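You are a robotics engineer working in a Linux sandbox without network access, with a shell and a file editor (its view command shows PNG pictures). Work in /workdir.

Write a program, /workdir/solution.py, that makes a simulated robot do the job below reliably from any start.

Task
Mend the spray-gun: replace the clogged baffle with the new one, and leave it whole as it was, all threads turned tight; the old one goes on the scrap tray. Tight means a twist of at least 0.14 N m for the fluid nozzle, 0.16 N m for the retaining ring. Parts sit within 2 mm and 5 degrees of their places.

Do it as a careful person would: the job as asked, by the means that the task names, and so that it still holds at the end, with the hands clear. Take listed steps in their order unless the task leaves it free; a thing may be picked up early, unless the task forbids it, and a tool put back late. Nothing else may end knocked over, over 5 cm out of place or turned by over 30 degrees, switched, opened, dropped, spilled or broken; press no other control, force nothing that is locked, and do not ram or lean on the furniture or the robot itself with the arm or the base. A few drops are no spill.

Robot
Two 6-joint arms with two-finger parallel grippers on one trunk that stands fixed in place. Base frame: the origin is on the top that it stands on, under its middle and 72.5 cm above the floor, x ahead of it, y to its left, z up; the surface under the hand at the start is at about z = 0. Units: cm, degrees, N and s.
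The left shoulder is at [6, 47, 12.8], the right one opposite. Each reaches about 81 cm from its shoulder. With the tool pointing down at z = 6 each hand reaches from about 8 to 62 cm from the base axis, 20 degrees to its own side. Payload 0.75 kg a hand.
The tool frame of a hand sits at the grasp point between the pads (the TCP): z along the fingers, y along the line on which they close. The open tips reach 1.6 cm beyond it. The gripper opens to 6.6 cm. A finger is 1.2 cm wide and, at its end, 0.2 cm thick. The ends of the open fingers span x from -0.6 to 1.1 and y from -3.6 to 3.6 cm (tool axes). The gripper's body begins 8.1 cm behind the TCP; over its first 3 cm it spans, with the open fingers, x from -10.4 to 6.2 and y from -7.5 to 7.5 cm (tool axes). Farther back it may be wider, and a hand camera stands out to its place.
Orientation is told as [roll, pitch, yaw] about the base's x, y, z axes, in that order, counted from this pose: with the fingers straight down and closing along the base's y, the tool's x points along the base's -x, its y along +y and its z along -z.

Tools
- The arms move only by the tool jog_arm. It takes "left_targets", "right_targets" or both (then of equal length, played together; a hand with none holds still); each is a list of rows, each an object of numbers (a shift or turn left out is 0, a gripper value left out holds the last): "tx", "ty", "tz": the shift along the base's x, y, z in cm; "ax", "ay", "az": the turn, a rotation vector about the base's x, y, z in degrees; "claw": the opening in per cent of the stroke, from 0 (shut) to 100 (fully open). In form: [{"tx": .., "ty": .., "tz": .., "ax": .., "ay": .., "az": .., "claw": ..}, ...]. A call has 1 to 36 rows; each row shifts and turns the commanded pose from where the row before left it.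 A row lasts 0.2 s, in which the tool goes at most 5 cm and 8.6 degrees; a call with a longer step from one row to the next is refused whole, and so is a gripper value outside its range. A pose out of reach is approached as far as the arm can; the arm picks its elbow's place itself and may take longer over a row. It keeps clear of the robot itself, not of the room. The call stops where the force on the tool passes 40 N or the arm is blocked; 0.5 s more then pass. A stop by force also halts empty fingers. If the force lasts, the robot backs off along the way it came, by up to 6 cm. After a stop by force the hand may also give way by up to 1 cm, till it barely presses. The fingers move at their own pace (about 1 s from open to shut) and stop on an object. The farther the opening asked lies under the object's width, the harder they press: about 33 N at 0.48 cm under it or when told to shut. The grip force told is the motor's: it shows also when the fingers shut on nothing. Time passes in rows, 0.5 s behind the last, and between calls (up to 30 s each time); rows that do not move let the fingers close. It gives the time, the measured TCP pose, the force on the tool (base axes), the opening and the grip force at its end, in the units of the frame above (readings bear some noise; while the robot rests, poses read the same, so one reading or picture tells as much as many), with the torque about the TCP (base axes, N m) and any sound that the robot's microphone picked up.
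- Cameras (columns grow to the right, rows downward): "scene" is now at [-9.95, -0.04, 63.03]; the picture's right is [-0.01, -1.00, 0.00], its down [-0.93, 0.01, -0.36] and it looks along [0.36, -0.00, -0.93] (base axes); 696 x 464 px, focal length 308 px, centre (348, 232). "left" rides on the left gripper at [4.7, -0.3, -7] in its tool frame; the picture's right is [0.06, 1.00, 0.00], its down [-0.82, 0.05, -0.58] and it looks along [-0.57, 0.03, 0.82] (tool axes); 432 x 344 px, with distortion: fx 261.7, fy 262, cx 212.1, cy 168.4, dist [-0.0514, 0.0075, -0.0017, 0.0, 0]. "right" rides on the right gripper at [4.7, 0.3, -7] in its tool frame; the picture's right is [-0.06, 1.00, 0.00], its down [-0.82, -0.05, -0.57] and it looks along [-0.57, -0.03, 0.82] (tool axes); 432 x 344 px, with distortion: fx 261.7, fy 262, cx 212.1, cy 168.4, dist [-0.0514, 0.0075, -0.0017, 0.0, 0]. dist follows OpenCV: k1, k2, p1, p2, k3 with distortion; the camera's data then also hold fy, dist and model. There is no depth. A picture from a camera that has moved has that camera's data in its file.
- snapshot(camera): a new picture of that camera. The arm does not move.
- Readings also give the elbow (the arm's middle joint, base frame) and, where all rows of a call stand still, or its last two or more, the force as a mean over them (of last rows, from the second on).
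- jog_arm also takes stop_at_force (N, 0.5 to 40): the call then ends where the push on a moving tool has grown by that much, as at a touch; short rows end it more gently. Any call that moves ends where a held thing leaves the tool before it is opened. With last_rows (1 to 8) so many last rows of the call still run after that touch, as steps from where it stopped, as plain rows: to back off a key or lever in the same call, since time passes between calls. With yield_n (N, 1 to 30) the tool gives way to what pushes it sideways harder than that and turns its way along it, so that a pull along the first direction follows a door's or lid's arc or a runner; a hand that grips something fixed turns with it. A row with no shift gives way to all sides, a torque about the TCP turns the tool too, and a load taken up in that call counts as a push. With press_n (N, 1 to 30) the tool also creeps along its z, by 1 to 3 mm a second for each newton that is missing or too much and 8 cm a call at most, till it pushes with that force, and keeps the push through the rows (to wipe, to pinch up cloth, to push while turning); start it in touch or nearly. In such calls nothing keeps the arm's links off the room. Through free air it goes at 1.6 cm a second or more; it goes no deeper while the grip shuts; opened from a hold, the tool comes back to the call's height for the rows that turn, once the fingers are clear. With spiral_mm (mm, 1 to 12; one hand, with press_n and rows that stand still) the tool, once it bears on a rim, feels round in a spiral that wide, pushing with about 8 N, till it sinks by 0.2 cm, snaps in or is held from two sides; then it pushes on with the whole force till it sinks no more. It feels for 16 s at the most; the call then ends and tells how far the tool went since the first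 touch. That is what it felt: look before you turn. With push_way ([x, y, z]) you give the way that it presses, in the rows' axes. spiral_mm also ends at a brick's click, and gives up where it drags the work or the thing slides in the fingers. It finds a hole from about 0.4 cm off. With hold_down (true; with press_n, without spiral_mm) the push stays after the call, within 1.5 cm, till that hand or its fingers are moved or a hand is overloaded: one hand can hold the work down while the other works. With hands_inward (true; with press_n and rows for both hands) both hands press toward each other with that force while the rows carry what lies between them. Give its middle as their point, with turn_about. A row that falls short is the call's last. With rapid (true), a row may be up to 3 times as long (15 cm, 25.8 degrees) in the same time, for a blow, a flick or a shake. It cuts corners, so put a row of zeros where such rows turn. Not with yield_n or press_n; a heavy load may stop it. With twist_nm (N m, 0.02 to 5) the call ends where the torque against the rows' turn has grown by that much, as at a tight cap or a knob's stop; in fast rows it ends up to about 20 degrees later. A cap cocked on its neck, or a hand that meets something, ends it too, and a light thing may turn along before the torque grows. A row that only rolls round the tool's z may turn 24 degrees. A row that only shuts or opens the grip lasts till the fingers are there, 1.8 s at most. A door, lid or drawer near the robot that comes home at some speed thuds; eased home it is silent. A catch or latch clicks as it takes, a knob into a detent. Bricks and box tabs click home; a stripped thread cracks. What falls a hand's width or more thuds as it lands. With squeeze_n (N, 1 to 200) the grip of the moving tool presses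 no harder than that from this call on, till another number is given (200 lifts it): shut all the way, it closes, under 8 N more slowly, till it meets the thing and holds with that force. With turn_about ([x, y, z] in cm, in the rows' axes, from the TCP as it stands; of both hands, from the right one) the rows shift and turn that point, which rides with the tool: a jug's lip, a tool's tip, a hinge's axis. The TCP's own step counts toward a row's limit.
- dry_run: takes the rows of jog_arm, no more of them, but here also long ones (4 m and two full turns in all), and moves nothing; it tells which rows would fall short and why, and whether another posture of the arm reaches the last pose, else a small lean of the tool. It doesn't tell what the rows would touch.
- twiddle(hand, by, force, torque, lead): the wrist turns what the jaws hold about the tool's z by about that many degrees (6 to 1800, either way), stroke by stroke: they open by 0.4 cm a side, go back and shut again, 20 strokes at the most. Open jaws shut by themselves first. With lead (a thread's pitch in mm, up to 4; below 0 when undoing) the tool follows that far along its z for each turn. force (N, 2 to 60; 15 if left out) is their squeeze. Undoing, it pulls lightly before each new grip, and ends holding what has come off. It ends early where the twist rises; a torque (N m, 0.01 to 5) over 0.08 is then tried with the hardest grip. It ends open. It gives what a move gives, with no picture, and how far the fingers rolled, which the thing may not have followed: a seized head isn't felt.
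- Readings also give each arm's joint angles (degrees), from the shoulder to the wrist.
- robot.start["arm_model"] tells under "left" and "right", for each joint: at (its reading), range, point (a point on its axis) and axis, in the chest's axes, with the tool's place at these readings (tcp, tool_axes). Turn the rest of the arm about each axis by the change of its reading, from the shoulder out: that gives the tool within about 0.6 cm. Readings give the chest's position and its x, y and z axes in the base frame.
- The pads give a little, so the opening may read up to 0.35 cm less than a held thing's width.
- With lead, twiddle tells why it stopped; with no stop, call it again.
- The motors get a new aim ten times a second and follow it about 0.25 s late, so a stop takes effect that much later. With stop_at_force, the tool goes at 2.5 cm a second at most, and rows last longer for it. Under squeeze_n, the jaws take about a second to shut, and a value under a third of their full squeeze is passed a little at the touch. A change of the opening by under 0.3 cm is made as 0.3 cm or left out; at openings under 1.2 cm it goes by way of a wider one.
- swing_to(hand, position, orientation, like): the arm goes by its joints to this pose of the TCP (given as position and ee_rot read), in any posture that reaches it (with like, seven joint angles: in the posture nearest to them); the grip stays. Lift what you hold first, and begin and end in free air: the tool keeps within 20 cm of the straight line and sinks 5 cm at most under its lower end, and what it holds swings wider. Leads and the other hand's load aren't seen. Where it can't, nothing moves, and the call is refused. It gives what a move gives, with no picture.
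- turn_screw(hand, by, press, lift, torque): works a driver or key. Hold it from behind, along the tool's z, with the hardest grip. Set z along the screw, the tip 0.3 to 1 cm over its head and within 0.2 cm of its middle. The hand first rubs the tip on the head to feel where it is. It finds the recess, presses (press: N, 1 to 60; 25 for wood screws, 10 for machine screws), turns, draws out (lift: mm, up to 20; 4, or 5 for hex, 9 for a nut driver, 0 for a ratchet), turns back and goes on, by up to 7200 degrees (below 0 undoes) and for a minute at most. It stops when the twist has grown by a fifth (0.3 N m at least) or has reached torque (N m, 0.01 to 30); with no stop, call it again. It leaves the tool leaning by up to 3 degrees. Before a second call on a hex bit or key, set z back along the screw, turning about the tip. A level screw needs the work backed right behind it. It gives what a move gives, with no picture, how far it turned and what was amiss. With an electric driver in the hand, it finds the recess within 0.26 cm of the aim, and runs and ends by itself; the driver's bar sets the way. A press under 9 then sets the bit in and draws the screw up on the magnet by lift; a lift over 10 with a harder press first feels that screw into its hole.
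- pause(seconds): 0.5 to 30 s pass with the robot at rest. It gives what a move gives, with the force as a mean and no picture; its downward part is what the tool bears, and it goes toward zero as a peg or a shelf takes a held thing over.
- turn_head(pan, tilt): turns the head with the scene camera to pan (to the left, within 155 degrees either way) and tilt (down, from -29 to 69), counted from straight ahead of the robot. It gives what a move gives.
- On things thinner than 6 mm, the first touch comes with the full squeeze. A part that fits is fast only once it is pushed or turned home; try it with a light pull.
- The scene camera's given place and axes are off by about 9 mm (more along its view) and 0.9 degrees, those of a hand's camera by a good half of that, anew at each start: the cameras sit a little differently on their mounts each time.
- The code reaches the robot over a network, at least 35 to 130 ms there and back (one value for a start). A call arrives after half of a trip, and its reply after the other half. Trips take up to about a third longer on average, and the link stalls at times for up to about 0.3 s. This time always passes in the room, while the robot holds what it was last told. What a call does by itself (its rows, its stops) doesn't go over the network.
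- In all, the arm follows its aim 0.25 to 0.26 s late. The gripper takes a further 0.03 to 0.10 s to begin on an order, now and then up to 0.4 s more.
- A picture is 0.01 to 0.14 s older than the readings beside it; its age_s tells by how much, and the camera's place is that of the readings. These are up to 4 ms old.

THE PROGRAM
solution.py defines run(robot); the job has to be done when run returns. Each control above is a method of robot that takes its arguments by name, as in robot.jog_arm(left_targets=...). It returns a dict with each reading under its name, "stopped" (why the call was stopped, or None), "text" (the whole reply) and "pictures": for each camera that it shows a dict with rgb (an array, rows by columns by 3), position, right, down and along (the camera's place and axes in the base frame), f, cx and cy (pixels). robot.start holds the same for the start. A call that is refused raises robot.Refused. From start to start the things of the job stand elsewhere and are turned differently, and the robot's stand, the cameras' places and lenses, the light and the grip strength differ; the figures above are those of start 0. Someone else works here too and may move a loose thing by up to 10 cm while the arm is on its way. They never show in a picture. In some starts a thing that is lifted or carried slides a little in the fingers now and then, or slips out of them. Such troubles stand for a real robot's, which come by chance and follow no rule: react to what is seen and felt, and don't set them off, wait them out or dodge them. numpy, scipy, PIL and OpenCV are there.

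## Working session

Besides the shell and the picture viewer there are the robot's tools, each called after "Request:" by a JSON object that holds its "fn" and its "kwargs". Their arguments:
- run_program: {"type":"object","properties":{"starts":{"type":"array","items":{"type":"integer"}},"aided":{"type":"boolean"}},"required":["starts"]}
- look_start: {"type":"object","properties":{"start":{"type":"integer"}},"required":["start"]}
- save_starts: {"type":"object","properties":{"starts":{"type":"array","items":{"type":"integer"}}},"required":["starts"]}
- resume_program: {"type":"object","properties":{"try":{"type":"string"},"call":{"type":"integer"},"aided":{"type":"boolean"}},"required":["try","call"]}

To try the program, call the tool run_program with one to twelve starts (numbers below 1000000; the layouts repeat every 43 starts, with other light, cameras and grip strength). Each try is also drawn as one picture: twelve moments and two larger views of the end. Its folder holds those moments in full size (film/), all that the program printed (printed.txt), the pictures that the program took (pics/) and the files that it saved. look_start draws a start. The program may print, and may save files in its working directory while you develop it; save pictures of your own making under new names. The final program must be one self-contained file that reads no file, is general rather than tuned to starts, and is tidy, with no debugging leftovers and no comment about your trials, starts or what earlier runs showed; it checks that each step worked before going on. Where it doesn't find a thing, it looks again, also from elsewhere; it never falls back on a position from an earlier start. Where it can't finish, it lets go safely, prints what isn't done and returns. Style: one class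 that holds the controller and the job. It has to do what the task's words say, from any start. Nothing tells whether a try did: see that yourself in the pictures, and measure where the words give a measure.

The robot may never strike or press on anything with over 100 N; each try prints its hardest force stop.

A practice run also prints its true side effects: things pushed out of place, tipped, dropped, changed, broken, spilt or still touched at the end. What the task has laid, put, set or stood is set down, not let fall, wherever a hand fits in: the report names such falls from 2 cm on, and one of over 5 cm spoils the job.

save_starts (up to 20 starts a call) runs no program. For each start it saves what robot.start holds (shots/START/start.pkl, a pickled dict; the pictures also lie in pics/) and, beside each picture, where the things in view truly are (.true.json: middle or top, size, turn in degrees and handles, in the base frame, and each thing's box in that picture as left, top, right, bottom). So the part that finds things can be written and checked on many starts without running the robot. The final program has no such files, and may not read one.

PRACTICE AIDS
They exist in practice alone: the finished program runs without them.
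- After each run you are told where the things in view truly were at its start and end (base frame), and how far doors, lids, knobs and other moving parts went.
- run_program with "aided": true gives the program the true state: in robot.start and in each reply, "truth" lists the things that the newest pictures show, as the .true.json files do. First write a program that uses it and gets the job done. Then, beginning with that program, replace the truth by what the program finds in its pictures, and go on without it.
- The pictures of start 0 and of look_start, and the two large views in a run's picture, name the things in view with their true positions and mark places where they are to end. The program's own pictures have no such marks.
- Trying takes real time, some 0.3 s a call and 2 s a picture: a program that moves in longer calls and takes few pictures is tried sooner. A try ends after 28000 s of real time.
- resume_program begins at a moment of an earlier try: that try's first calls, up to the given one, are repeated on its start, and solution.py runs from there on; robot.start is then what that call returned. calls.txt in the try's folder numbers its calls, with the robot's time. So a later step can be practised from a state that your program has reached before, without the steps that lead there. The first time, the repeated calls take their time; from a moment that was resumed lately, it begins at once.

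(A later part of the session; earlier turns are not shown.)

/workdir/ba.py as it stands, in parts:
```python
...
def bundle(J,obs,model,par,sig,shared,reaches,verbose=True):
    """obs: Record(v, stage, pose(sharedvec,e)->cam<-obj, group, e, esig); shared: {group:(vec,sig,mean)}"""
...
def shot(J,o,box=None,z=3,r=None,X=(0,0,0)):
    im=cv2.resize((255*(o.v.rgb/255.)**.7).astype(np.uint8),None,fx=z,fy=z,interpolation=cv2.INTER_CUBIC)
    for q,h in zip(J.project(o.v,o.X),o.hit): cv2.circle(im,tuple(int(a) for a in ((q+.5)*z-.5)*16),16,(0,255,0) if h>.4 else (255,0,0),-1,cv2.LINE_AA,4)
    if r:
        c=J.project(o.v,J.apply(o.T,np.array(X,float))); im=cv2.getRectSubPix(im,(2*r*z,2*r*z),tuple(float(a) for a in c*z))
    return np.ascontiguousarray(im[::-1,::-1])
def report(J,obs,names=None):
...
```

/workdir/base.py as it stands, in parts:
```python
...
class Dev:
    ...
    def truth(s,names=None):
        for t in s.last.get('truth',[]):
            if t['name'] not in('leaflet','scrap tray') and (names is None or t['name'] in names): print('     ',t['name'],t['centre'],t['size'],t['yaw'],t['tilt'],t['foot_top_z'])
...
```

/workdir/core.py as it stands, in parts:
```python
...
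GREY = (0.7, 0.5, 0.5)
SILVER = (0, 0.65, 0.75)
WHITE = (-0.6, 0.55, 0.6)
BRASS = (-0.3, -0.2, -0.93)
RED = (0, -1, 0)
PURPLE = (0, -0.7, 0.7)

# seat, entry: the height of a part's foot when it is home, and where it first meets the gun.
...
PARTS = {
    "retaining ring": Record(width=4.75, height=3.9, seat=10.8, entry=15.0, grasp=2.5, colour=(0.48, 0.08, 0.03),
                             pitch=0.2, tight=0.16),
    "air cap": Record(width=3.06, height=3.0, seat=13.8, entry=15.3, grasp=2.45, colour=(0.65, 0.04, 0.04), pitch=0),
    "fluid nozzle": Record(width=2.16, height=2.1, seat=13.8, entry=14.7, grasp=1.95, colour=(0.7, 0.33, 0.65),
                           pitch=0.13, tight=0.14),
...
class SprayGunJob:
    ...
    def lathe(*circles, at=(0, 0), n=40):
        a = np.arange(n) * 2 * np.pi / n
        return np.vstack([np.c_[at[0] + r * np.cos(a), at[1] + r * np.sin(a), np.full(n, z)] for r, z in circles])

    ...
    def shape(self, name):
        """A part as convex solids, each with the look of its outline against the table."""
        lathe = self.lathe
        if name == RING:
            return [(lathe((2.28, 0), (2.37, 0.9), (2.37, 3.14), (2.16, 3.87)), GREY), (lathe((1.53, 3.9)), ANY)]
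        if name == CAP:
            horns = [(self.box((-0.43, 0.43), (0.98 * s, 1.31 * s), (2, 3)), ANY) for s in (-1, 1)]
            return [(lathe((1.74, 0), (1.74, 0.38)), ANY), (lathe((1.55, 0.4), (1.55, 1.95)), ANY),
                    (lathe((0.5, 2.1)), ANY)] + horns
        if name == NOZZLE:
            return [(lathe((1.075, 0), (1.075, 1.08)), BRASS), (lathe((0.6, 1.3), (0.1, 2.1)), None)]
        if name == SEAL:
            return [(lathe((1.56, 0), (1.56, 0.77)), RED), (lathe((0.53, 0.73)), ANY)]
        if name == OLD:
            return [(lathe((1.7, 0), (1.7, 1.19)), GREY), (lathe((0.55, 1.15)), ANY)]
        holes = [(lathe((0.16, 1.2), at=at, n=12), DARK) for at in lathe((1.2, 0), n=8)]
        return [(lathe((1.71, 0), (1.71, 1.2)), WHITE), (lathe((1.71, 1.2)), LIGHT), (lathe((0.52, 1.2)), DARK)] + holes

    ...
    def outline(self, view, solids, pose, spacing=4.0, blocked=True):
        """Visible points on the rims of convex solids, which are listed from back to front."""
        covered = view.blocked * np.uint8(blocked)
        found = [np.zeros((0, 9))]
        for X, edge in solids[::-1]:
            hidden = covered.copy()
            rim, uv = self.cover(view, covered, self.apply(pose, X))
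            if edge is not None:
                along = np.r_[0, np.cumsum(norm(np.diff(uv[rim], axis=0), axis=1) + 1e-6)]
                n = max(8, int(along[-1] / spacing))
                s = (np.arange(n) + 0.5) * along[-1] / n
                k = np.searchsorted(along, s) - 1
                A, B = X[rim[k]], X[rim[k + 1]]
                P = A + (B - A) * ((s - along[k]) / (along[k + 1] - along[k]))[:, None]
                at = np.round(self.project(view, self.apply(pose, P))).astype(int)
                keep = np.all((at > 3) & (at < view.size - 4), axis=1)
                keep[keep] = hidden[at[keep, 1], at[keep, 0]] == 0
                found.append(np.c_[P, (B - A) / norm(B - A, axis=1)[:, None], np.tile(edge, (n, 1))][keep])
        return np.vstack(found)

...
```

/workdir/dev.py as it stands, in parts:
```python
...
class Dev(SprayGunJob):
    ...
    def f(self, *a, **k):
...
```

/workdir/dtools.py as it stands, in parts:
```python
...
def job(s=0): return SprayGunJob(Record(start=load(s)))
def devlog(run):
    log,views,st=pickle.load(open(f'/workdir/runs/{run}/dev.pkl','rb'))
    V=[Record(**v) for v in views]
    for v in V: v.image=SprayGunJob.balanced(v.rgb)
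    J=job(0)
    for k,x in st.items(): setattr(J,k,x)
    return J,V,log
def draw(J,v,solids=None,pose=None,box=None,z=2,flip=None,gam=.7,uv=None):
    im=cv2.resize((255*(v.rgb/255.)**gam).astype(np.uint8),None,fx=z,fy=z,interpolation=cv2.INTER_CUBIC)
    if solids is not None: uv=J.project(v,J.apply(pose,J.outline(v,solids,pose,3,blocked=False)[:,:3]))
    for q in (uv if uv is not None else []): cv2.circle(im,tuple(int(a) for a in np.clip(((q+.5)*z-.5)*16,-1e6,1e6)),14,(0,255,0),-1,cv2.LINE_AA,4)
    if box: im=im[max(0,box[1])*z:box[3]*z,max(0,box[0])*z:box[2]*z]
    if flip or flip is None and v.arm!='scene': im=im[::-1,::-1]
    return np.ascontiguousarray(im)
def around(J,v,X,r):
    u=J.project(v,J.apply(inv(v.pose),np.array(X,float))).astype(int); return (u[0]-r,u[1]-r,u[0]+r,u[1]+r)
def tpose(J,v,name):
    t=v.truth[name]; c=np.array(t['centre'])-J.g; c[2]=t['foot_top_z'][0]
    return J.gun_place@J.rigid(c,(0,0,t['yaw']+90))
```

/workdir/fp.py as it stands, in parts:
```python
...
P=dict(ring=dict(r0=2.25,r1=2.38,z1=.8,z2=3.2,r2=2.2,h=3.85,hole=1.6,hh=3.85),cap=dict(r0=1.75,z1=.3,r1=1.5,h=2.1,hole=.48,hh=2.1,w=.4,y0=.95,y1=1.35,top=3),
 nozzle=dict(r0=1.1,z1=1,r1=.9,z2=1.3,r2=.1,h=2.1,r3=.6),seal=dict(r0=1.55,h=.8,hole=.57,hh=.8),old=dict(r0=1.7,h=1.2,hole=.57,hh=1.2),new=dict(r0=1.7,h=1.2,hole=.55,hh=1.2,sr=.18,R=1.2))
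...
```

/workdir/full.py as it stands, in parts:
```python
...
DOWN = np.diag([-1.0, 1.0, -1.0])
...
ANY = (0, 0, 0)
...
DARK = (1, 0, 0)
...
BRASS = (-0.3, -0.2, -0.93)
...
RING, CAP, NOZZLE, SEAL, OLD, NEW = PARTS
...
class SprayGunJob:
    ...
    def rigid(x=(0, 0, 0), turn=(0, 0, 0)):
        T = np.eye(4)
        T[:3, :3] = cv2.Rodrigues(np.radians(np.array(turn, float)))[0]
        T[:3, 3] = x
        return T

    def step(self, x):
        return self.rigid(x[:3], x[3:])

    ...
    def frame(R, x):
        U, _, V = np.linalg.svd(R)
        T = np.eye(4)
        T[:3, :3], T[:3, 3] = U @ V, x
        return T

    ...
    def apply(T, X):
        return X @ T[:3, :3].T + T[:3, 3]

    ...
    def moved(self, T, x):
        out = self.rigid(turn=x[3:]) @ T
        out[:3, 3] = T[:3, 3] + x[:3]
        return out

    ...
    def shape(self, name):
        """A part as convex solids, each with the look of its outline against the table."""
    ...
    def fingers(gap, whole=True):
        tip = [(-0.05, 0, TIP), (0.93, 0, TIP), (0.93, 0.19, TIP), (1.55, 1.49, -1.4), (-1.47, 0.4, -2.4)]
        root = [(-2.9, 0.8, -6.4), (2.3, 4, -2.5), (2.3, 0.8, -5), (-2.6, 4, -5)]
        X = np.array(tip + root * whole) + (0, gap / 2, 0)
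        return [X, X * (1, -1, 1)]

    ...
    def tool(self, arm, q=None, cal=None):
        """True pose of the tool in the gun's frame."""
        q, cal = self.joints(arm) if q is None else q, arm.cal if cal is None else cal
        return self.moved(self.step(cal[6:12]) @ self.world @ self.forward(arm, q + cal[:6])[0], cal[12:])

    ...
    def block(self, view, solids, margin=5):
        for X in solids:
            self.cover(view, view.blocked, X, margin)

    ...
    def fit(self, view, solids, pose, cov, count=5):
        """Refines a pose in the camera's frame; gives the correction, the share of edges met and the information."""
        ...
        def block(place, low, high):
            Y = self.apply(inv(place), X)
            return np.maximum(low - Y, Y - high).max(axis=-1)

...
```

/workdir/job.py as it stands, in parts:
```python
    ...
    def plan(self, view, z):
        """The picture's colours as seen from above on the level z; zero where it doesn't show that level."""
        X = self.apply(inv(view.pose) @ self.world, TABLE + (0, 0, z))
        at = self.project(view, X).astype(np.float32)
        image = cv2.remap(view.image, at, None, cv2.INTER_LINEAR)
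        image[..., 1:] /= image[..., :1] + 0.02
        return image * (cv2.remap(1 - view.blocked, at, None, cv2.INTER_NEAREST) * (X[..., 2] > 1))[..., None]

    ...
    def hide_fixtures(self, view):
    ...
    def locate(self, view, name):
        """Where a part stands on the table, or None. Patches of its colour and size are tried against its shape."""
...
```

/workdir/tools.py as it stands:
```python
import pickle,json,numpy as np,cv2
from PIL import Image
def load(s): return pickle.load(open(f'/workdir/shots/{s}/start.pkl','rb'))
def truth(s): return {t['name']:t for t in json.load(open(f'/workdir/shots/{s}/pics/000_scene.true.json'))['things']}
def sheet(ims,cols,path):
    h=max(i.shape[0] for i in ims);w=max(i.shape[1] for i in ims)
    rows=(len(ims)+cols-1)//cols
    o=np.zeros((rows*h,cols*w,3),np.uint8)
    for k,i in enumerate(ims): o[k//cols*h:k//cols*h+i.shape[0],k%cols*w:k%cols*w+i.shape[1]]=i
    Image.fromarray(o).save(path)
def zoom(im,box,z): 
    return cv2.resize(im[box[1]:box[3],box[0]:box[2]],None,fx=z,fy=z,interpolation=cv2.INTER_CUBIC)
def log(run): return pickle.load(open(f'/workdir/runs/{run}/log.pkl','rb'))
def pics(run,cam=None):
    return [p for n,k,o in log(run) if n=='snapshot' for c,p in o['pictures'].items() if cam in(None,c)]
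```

View /workdir/tmp/a.png

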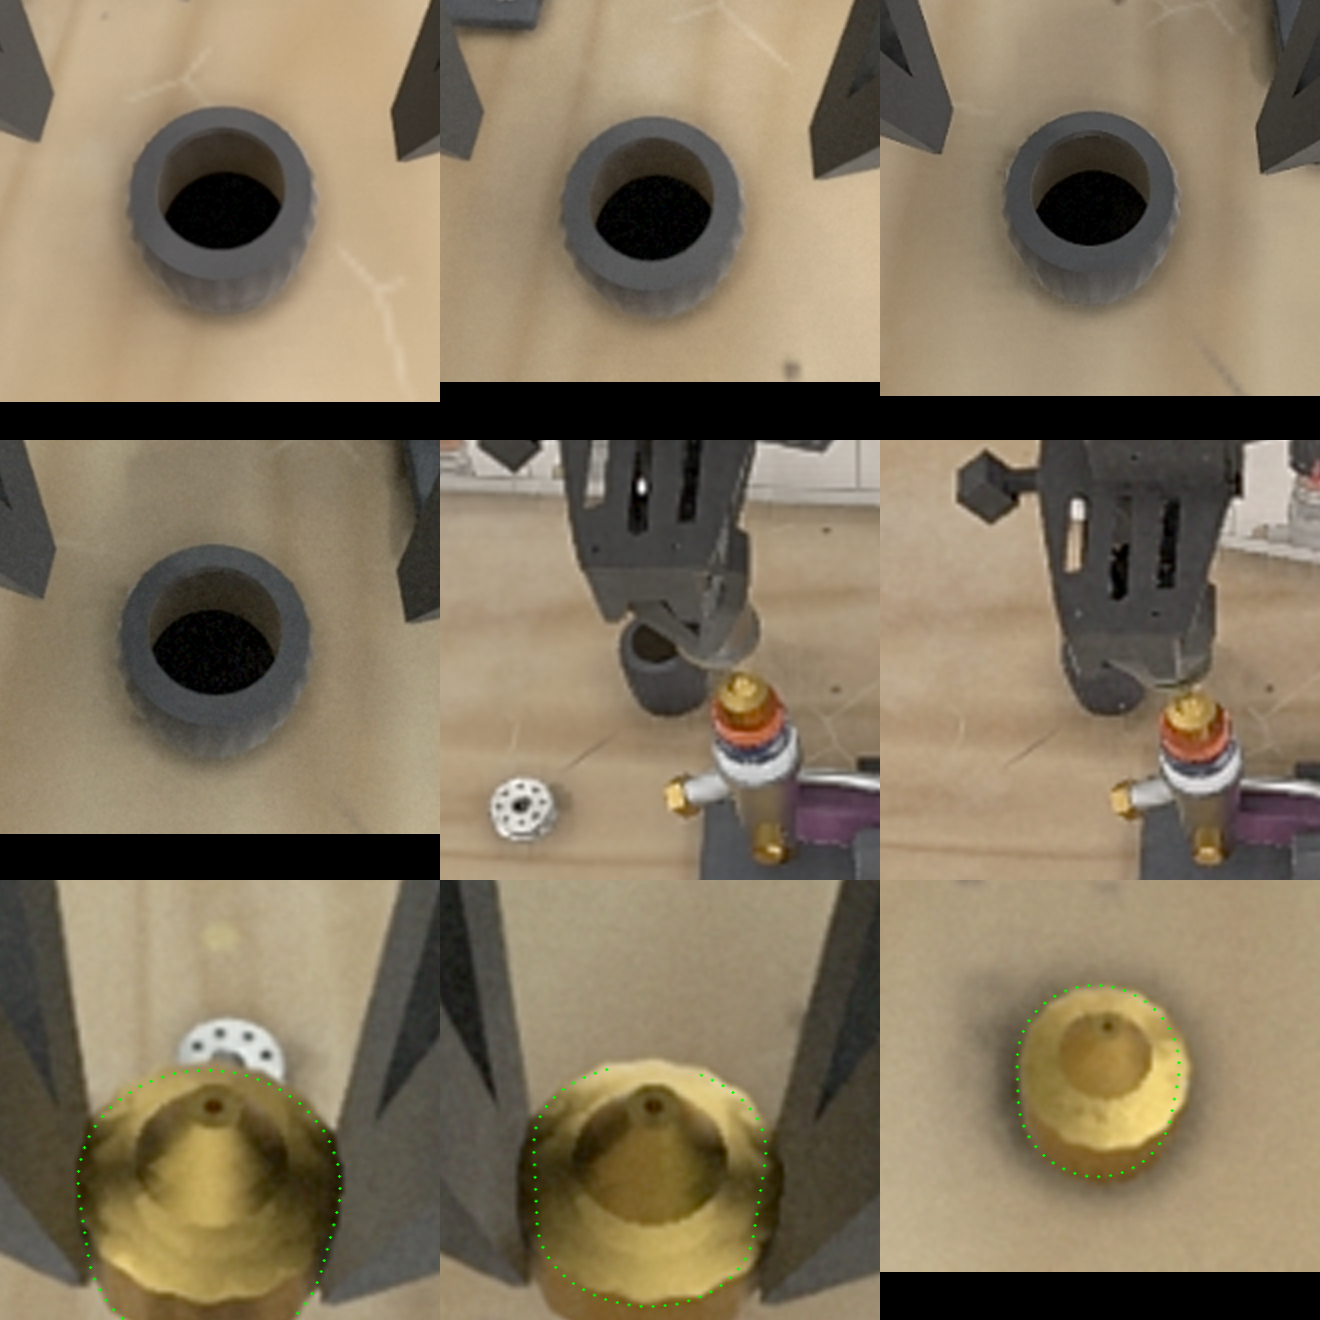

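```bash
cd /workdir; cat ba.py fp.py; python3 - <<'E'
import sys; sys.path.insert(0,'/workdir')
from dtools import *
ims=[]
J,V,log=devlog('013_start12')
for i in (23,24,25,27,28,29):
    v=V[i]; P=tpose(J,v,NOZZLE); ims.append(draw(J,v,None,None,around(J,v,P[:3,3]+(0,0,1),60),z=4))
sheet(ims,3,'tmp/a.png')
E
```

```text
from dtools import *
from core import *
def outline_idx(J,view,solids,pose,spacing=4.0):
    covered=view.blocked.copy(); found=[]
    allS=solids
    offs=np.r_[0,np.cumsum([len(X) for X,_ in allS])]
    for si in range(len(allS)-1,-1,-1):
        X,edge=allS[si]
        uv=np.clip(J.project(view,J.apply(pose,X)),-3000,3000).astype(np.float32)
        rim=cv2.convexHull(uv,returnPoints=False).ravel(); rim=np.r_[rim,rim[0]]
        if edge is not None:
            along=np.r_[0,np.cumsum(norm(np.diff(uv[rim],axis=0),axis=1)+1e-6)]
            n=max(8,int(along[-1]/spacing)); s=(np.arange(n)+.5)*along[-1]/n
            k=np.searchsorted(along,s)-1; A,B=X[rim[k]],X[rim[k+1]]; f=(s-along[k])/(along[k+1]-along[k])
            P=A+(B-A)*f[:,None]; at=np.round(J.project(view,J.apply(pose,P))).astype(int)
            keep=np.all((at>3)&(at<view.size-4),axis=1); keep[keep]=covered[at[keep,1],at[keep,0]]==0
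            found.append(np.c_[P,(B-A)/norm(B-A,axis=1)[:,None],np.tile(edge,(n,1)),rim[k]+offs[si],rim[k+1]+offs[si],f,np.full(n,si)][keep])
        poly=np.round(uv[rim]).astype(np.int32); cv2.fillConvexPoly(covered,poly,1); cv2.polylines(covered,[poly],True,1,4)
    return np.vstack(found)
def bundle(J,obs,model,par,sig,shared,reaches,verbose=True):
    """obs: Record(v, stage, pose(sharedvec,e)->cam<-obj, group, e, esig); shared: {group:(vec,sig,mean)}"""
    names=[k for k in par if sig.get(k,0.3)>0]; na=len(names); p0=dict(par)
    gi={};N=na
    for g,(vec,s,m) in shared.items(): gi[g]=np.arange(N,N+len(vec)); N+=len(vec)
    for o in obs: o.ix=np.arange(N,N+6); N+=6
    for reach in reaches:
        cache={}
        for st in {o.stage for o in obs}:
            S=model(J,Record(**par),st); X0=np.vstack([X for X,_ in S])
            dX=np.array([(np.vstack([X for X,_ in model(J,Record(**{**par,k:par[k]+1e-3}),st)])-X0)/1e-3 for k in names])
            cache[st]=S,dX
        lin=[]
        for o in obs:
            S,dX=cache[o.stage]; vec=shared[o.group][0]; T=o.pose(vec,o.e); o.T=T
            M=outline_idx(J,o.v,S,T,3); X,n,off,stre=J.edges(o.v,M[:,:9],T,reach)
            g=np.c_[n,-(n*X[:,:2]).sum(1)/X[:,2]]*(o.v.focal[0]/X[:,2:])@T[:3,:3]
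            Jp=np.c_[g,np.radians(np.cross(M[:,:3],g))]
            w=np.r_[vec,o.e]; m=len(vec)
            Bm=np.array([J.unstep(inv(T)@o.pose(u[:m],u[m:]))/.01 for u in w+.01*np.eye(len(w))]).T
            a,b,f=M[:,9].astype(int),M[:,10].astype(int),M[:,11:12]
            Ja=((dX[:,a]*(1-f)+dX[:,b]*f)*g).sum(2).T
            lin.append((np.c_[Ja,Jp@Bm],np.r_[np.arange(na),gi[o.group],o.ix],off,np.clip(stre/.04-.2,0,1)))
            o.M,o.off,o.stre,o.n,o.X=M,off,stre,n,X
        dx=np.zeros(N)
        for it in range(4):
            H=np.zeros((N,N));b=np.zeros(N)
            for Jm,ix,off,tr in lin:
                w=tr/(1+((off-Jm@dx[ix])/max(.5,reach/4))**2); H[np.ix_(ix,ix)]+=Jm.T@(w[:,None]*Jm); b[ix]+=Jm.T@(w*off)
            for i,k in enumerate(names): s=sig.get(k,.3); H[i,i]+=1/s**2; b[i]-=(par[k]-p0[k])/s**2
            for g,(vec,s,m) in shared.items(): H[gi[g],gi[g]]+=1/s**2; b[gi[g]]-=(vec-m)/s**2
            for o in obs: H[o.ix,o.ix]+=1/o.esig**2; b[o.ix]-=o.e/o.esig**2
            dx=np.linalg.solve(H,b)
        for i,k in enumerate(names): par[k]+=dx[i]
        for g,(vec,s,m) in shared.items(): vec+=dx[gi[g]]
        for o,(Jm,ix,off,tr) in zip(obs,lin): o.e=o.e+dx[o.ix]; o.hit=tr*np.exp(-(off-Jm@dx[ix])**2); o.score=o.hit.mean()
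        if verbose: print(reach,'score',np.mean([o.score for o in obs]))
    sd=np.sqrt(np.diag(inv(H)))
    print(', '.join('%s=%.3f'%(k,par[k]) for k in par))
    return cache
def shot(J,o,box=None,z=3,r=None,X=(0,0,0)):
    im=cv2.resize((255*(o.v.rgb/255.)**.7).astype(np.uint8),None,fx=z,fy=z,interpolation=cv2.INTER_CUBIC)
    for q,h in zip(J.project(o.v,o.X),o.hit): cv2.circle(im,tuple(int(a) for a in ((q+.5)*z-.5)*16),16,(0,255,0) if h>.4 else (255,0,0),-1,cv2.LINE_AA,4)
    if r:
        c=J.project(o.v,J.apply(o.T,np.array(X,float))); im=cv2.getRectSubPix(im,(2*r*z,2*r*z),tuple(float(a) for a in c*z))
    return np.ascontiguousarray(im[::-1,::-1])
def report(J,obs,names=None):
    rows={}
    for o in obs:
        uv=J.project(o.v,o.X)
        smp=lambda d:cv2.remap(o.v.image,(uv+o.n*(o.off[:,None]+d))[:,None].astype(np.float32),None,cv2.INTER_LINEAR)[:,0]
        sl=smp(.75)-smp(-.75)
        for si in np.unique(o.M[:,12]):
            k=o.M[:,12]==si; rows.setdefault((o.stage,int(si)),[]).append(np.c_[o.hit[k],o.off[k],sl[k]])
    for k in sorted(rows):
        R=np.vstack(rows[k]); g=R[:,0]>.3
        print(k,len(R),'hit %.2f'%R[:,0].mean(),'off %.2f'%np.median(R[g,1]) if g.any() else '',R[g,2:].mean(0) if g.any() else '',R[g,2:].std(0) if g.any() else '')
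from ba import *
import ba
WOOD=np.array([.78,.64,.49],np.float32)
def renorm(v):
    px=v.rgb[::4,::4].reshape(-1,3).astype(np.float32); w=np.median(px[(px[:,0]>1.12*px[:,2])&(px[:,1]>60)],axis=0); v.wood=w
    v.image=cv2.GaussianBlur(np.sqrt(v.rgb*(WOOD/w)),(0,0),.6)
def model(J,p,name):
    L,B=J.lathe,J.box
    if name=='ring': return [(L((p.r0,0),(p.r1,p.z1),(p.r1,p.z2),(p.r2,p.h)),GREY),(L((p.hole,p.hh)),ANY)]
    if name=='cap': return [(L((p.r0,0),(p.r0,p.z1)),ANY),(L((p.r1,p.z1),(p.r1,p.h)),ANY),(L((p.hole,p.hh)),ANY)]+[(B((-p.w,p.w),(s*p.y0,s*p.y1),(p.h,p.top)),ANY) for s in(-1,1)]
    if name=='nozzle': return [(L((p.r0,0),(p.r0,p.z1),(p.r1,p.z2)),(0,0,-1)),(L((p.r3,p.z2),(p.r2,p.h)),None)]
    if name=='seal': return [(L((p.r0,0),(p.r0,p.h)),RED),(L((p.hole,p.hh)),ANY)]
    if name=='old': return [(L((p.r0,0),(p.r0,p.h)),GREY),(L((p.hole,p.hh)),ANY)]
    if name=='new': return [(L((p.r0,0),(p.r0,p.h)),WHITE),(L((p.r0,p.h)),LIGHT),(L((p.hole,p.hh)),DARK)]+[(L((p.sr,p.hh),at=(p.R*np.cos(a),p.R*np.sin(a)),n=12),DARK) for a in np.arange(8)*np.pi/4]
P=dict(ring=dict(r0=2.25,r1=2.38,z1=.8,z2=3.2,r2=2.2,h=3.85,hole=1.6,hh=3.85),cap=dict(r0=1.75,z1=.3,r1=1.5,h=2.1,hole=.48,hh=2.1,w=.4,y0=.95,y1=1.35,top=3),
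 nozzle=dict(r0=1.1,z1=1,r1=.9,z2=1.3,r2=.1,h=2.1,r3=.6),seal=dict(r0=1.55,h=.8,hole=.57,hh=.8),old=dict(r0=1.7,h=1.2,hole=.57,hh=1.2),new=dict(r0=1.7,h=1.2,hole=.55,hh=1.2,sr=.18,R=1.2))
SIG=dict(ring=dict(h=.03),cap=dict(top=.03,h=.05),nozzle=dict(h=0,r2=0,r3=0),seal=dict(h=.03),old=dict(h=.03),new=dict(h=.03))
D={s:devlog(r)[1] for s,r in((6,'012_start6'),(12,'009_start12'))}
J=job(6)
SETS=dict(ring=[(6,'h',(15,16),2.5),(6,'t',(18,19,20),2.5),(12,'h',(13,14),2.5),(12,'t',(16,17),2.5)],cap=[(6,'h',(25,26),2.37),(6,'t',(28,29,30),2.37),(12,'h',(26,27),2.1),(12,'t',(29,30),2.1)],
 nozzle=[(6,'h',(38,39),1.9),(6,'t',(41,42,43),1.9),(6,'t',(90,91),1.9),(6,'h',(93,94),1.75)],seal=[(6,'h',(51,52),1.8),(6,'t',(54,55,56),1.8),(6,'t',(82,83),1.8),(6,'h',(85,86),1.8)],old=[(6,'h',(64,65),1.8),(6,'t',(67,68,69),1.8)],new=[(6,'t',(74,),1.8),(6,'t',(30,),1.8)])
ims=[]
for name in sys.argv[1:]:
    obs=[];shared={};par=P[name]
    for g,(s,kind,ids,z) in enumerate(SETS[name]):
        V=D[s];v=V[ids[0]]
        S=model(J,Record(**par),name)
        if kind=='h':
            base=J.rigid((0,0,z))@J.frame(DOWN,(0,0,0))@J.rigid(turn=(0,0,90)); cam=lambda v,e:inv(v.mount); sg=np.array([.1,.3,.3,2,1,5]); es=np.array([.01,.01,.01,.05,.05,.05])
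            base0=base
        else:
            base=J.rigid((*V[ids[-1] if name!='new' else 74].tool[:2,3],0)); cam=lambda v,e:inv(J.moved(v.tool,e)@v.mount); sg=np.array([.6,.6,.15,.6,.6,10]); es=np.array([.04,.04,.04,.15,.15,.15])
            if ids==(30,): base=J.rigid((-.1,15.6,0)); 
        if name=='new': sg[5]=20
        x,sc,_=J.fit(v,S,cam(v,np.zeros(6))@base,np.diag(sg**2),60)
        shared[g]=(x,sg,np.zeros(6))
        for i in ids: obs.append(Record(v=V[i],i=i,stage=name,group=g,e=np.zeros(6),esig=es,pose=lambda vec,e,v=V[i],cam=cam,base=base:cam(v,e)@base@J.step(vec)))
    print('==',name)
    bundle(J,obs,model,par,{**{k:.15 for k in par},**SIG[name]},shared,(6,4,4,3,3,2,2,2),False)
    for g in shared: print(SETS[name][g],shared[g][0])
    print([(o.i,round(float(o.score),2)) for o in obs]); report(J,obs)
    ims+=[shot(J,o,z=2,r=100,X=(0,0,1.5)) for o in (obs*4)[:4]]
sheet(ims,4,'tmp/a.png')
```

View /workdir/tmp/a.png

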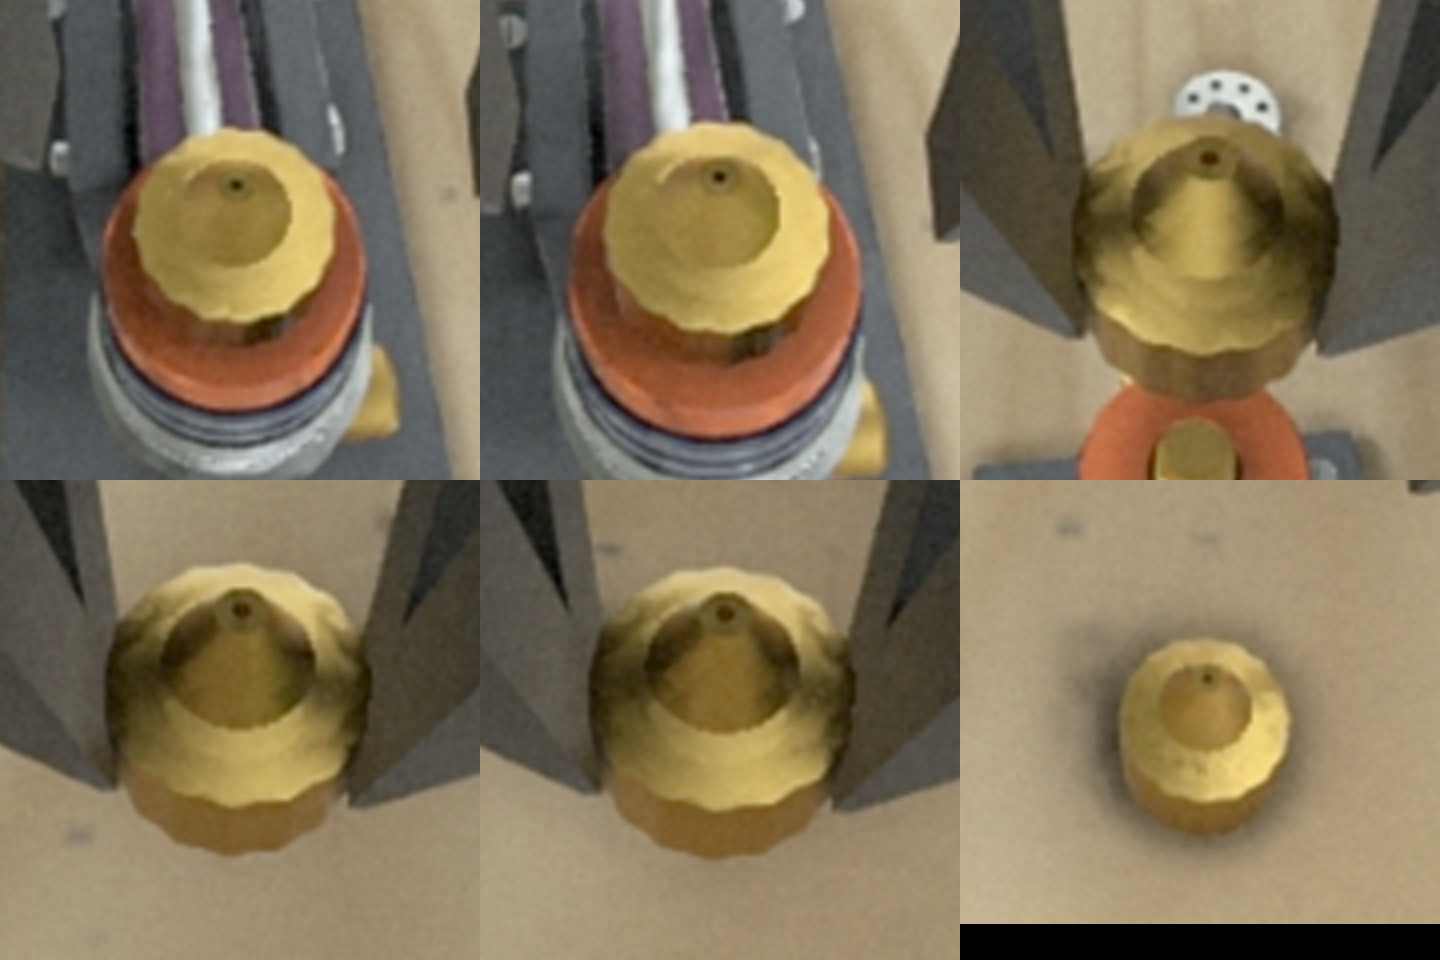

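```bash
cd /workdir; sed -i 's/^from core import \*$//' ba.py; cat > fn.py <<'E'
from ba import *
def model(J,p,name):
    L,B=J.lathe,J.box
    return [(L((p.r0,0),(p.r0,p.z1)),BRASS),(L((p.r1,p.z1)),(-0.7,0,-0.7)),(L((p.r3,p.z2),(p.r2,p.h)),ANY),(L((p.hole,p.h),n=12),DARK)]
par=dict(r0=1.07,r1=1.07,z1=1,z2=1.3,r2=.17,h=2.1,r3=.6,hole=.07)
J,V6,_=devlog('012_start6'); J=job(6)
for v in V6:
    v.blocked=np.zeros(v.rgb.shape[:2],np.uint8); J.block(v,[J.apply(inv(v.mount),X) for X in J.fingers(v.gap)])
_,V12,_=devlog('013_start12')
for v in V12:
    if v.arm!='scene': v.blocked[:]=0; J.block(v,[J.apply(inv(v.mount),X) for X in J.fingers(v.gap)])
D={6:V6,12:V12}
SETS=[(6,'h',(38,39),1.9),(6,'t',(41,42,43),1.9),(6,'t',(90,91),1.9),(6,'h',(93,94),1.75),(12,'h',(25,27,28),1.9),(12,'g',(23,24),0),(12,'t',(29,),0)]
obs=[];shared={}
for g,(s,kind,ids,z) in enumerate(SETS):
    V=D[s];v=V[ids[0]]; S=model(J,Record(**par),0)
    if kind=='h':
        base=J.rigid((0,0,z))@J.frame(DOWN,(0,0,0))@J.rigid(turn=(0,0,90)); cam=lambda v,e:inv(v.mount); sg=np.array([.1,.3,.3,1,1,1]); es=np.array([.01,.01,.01,.05,.05,.05])
    else:
        base=J.rigid((*V[ids[-1]].tool[:2,3],0)) if kind=='t' else J.rigid((0,0,13.8)); cam=lambda v,e:inv(J.moved(v.tool,e)@v.mount); sg=np.array([.6,.6,.15,.6,.6,1]); es=np.array([.04,.04,.04,.15,.15,.15])
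    x,sc,_=J.fit(v,S,cam(v,np.zeros(6))@base,np.diag(sg**2),20)
    shared[g]=(x,sg,np.zeros(6))
    for i in ids: obs.append(Record(v=V[i],i=i,stage=0,group=g,e=np.zeros(6),esig=es,pose=lambda vec,e,v=V[i],cam=cam,base=base:cam(v,e)@base@J.step(vec)))
bundle(J,obs,model,par,{**{k:.15 for k in par},'h':.02},shared,(6,4,4,3,3,2,2,2),False)
for g in shared: print(SETS[g],shared[g][0])
print([(o.i,round(float(o.score),2)) for o in obs]); report(J,obs)
sheet([shot(J,o,z=3,r=55,X=(0,0,1)) for o in obs],5,'tmp/a.png')
E
python3 fn.py
```

```text
r0=1.083, r1=1.113, z1=1.028, z2=1.286, r2=0.123, h=2.117, r3=0.601, hole=0.119
(6, 'h', (38, 39), 1.9) [ 0.02  0.07  0.01  0.06 -0.07 -0.03]
(6, 't', (41, 42, 43), 1.9) [ 0.02  0.07  0.05 -0.03  0.14  0.04]
(6, 't', (90, 91), 1.9) [0.03 0.2  0.03 0.11 0.22 0.  ]
(6, 'h', (93, 94), 1.75) [ 0.02  0.14  0.11  0.46 -0.31  0.03]
(12, 'h', (25, 27, 28), 1.9) [-0.    0.23  0.11 -0.13  0.22 -0.09]
(12, 'g', (23, 24), 0) [-0.   -0.1   0.21  0.1  -0.14 -0.05]
(12, 't', (29,), 0) [-0.31 -0.58  0.04  0.24 -0.02  0.01]
[(38, 0.62), (39, 0.61), (41, 0.7), (42, 0.74), (43, 0.7), (90, 0.75), (91, 0.7), (93, 0.61), (94, 0.67), (25, 0.51), (27, 0.78), (28, 0.82), (23, 0.66), (24, 0.68), (29, 0.87)]
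(0, 0) 264 hit 0.51 off -0.01 [ 0.02 -0.04 -0.09] [0.05 0.02 0.03]
(0, 1) 650 hit 0.78 off 0.01 [-0.1  -0.   -0.07] [0.07 0.04 0.05]
(0, 2) 412 hit 0.72 off -0.02 [ 0.1  -0.01 -0.01] [0.06 0.01 0.03]
(0, 3) 120 hit 0.52 off 0.00 [ 0.12 -0.   -0.03] [0.06 0.01 0.03]
```

View /workdir/tmp/a.png

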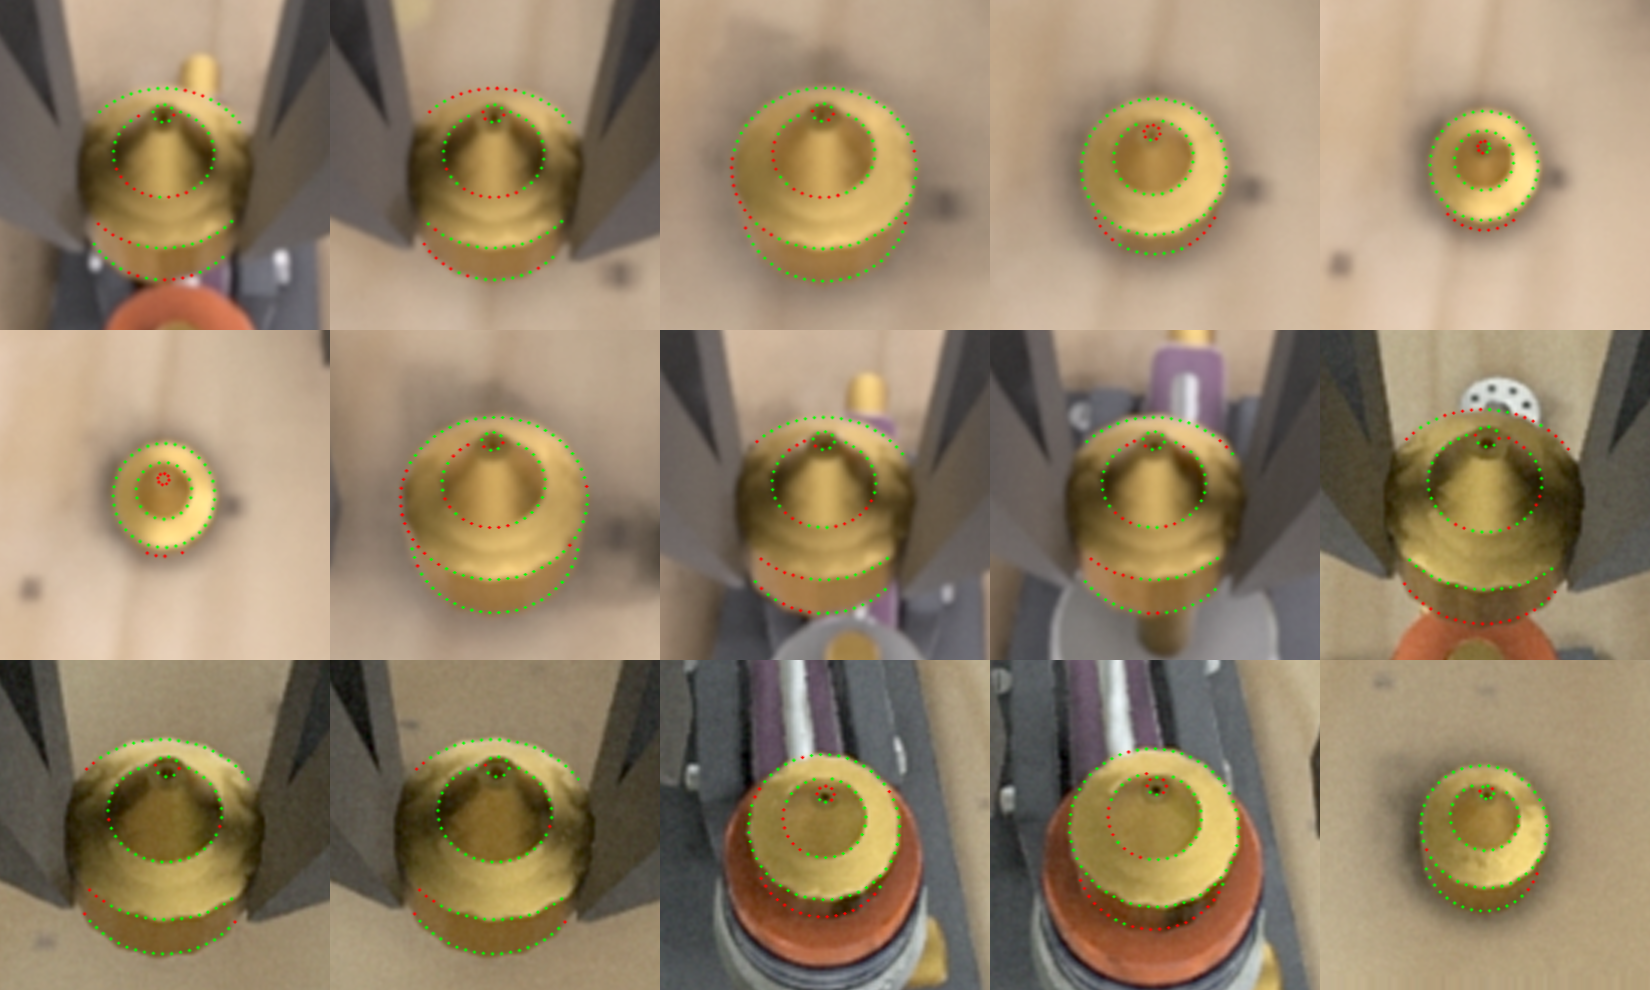

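```bash
cd /workdir; python3 - <<'E'
s=open('core.py').read()
s=s.replace('''            return [(lathe((1.075, 0), (1.075, 1.08)), BRASS), (lathe((0.6, 1.3), (0.1, 2.1)), None)]''',
'''            return [(lathe((1.09, 0), (1.09, 1.03)), BRASS), (lathe((1.12, 1.03)), SHINY),
                    (lathe((0.605, 1.29), (0.12, 2.12)), ANY), (lathe((0.12, 2.12), n=12), DARK)]''')
s=s.replace('''SILVER = (0, 0.65, 0.75)
''','').replace('''PURPLE = (0, -0.7, 0.7)
''','').replace('''RED = (0, -1, 0)''','''SHINY = (-0.7, 0, -0.7)
RED = (0, -1, 0)''')
s=s.replace('''            if edge is not None:
                along = np.r_[0, np.cumsum(norm(np.diff(uv[rim], axis=0), axis=1) + 1e-6)]
''','''            along = np.r_[0, np.cumsum(norm(np.diff(uv[rim], axis=0), axis=1) + 1e-6)]
            if edge is not None and along[-1] > 8:
''')
open('core.py','w').write(s)
s=open('job.py').read()
s=s.replace('''        image[..., 1:] /= image[..., :1] + 0.02
''','''        image[..., 0] = np.maximum(image[..., 0], 0.4)
        image[..., 1:] /= image[..., :1] + 0.02
''')
open('job.py','w').write(s)
E
cat > t7.py <<'E'
from dtools import *
import glob,time
for run in sys.argv[1:]:
    J,V,log=devlog(run)
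    sc=[];f=J.fit
    def fit(*a,**k):
        r=f(*a,**k);sc.append(round(float(r[1]),2));return r
    J.fit=fit
    for i,v in enumerate(V):
        if i<1 or v.arm!='scene' and (v.held or v.tool[2,3]>16 or norm(v.tool[:2,3])<3): continue
        J.fitted=v.fitted;J.lying=dict(v.lying)
        J.hide_fixtures(v)
        for n in PARTS:
            t=v.truth.get(n)
            if n in v.fitted or t and t['foot_top_z'][0]>1: continue
            if v.arm!='scene' and (not t or norm(tpose(J,v,n)[:2,3]-v.tool[:2,3])>8): continue
            sc.clear();P=J.locate(v,n)
            print(run,i,v.arm,n,sorted(sc)[::-1][:3],None if P is None else P[:3,3]-tpose(J,v,n)[:3,3] if t else ('FALSE',P[:3,3]),'' if t else 'unseen')
E
python3 t7.py 013_start0 013_start1 013_start4 013_start12
```

```text
013_start0 1 scene new baffle [0.66, 0.0, 0.0] [-0.1   0.05 -0.01] 
013_start0 12 scene new baffle [0.7, 0.0, 0.0] [-0.12  0.05 -0.01] 
013_start0 15 left retaining ring [0.77, 0.26, 0.23] [-0.15 -0.12  0.11] 
013_start1 1 scene new baffle [0.62, 0.0, 0.0] [-0.04 -0.04  0.03] 
013_start1 12 scene new baffle [0.0, 0.0, 0.0] None 
013_start1 15 left retaining ring [0.75, 0.24, 0.23] [0.1  0.01 0.11] 
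013_start4 1 scene new baffle [0.25, 0.17, 0.0] None 
013_start4 12 scene new baffle [0.27, 0.15, 0.0] None 
013_start4 15 left retaining ring [0.73, 0.36, 0.24] [ 0.2  -0.23  0.18] 
013_start4 19 scene retaining ring [0.33, 0.26, 0.2] [-15.1  -18.32   0.04] 
013_start4 19 scene new baffle [0.27, 0.0] None 
013_start12 1 scene new baffle [0.63, 0.34, 0.13] [-0.02  0.09 -0.02] 
013_start12 12 scene new baffle [0.54, 0.35, 0.13] [-0.01  0.1  -0.01] 
013_start12 15 left retaining ring [0.71, 0.21, 0.08] [ 0.12 -0.11  0.11] 
013_start12 19 scene retaining ring [0.28, 0.23, 0.23] None 
013_start12 19 scene new baffle [0.63, 0.23, 0.14] [-0.01  0.1  -0.02] 
013_start12 22 left air cap [0.64, 0.55, 0.55] [ 0.12 -0.01 -0.12] 
013_start12 26 scene retaining ring [0.25, 0.24, 0.23] None 
013_start12 26 scene air cap [0.68, 0.65, 0.65] [-0.26 -0.23 -0.02] 
013_start12 26 scene new baffle [0.58, 0.39, 0.13] [-0.02  0.1  -0.02] 
013_start12 29 left fluid nozzle [0.88] [-0.08  0.03 -0.01] 
013_start12 33 scene retaining ring [0.25, 0.23, 0.23] None 
013_start12 33 scene air cap [0.66, 0.64, 0.62] [-0.22 -0.24 -0.02] 
013_start12 33 scene fluid nozzle [0.49] [-0.14  0.04  0.03] 
013_start12 33 scene new baffle [0.64, 0.38, 0.13] [-0.01  0.1  -0.02] 
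013_start12 36 left seal ring [0.84] [ 0.23 -0.17 -0.05] 
013_start12 43 scene retaining ring [0.26, 0.2, 0.19] None 
013_start12 43 scene air cap [0.64, 0.63, 0.61] [-0.29 -0.23 -0.02] 
013_start12 43 scene fluid nozzle [0.53] [-0.14  0.04  0.03] 
013_start12 43 scene seal ring [0.75] [ 0.02 -0.02  0.04] 
013_start12 43 scene new baffle [0.6, 0.34, 0.13] [-0.02  0.09 -0.02] 
```

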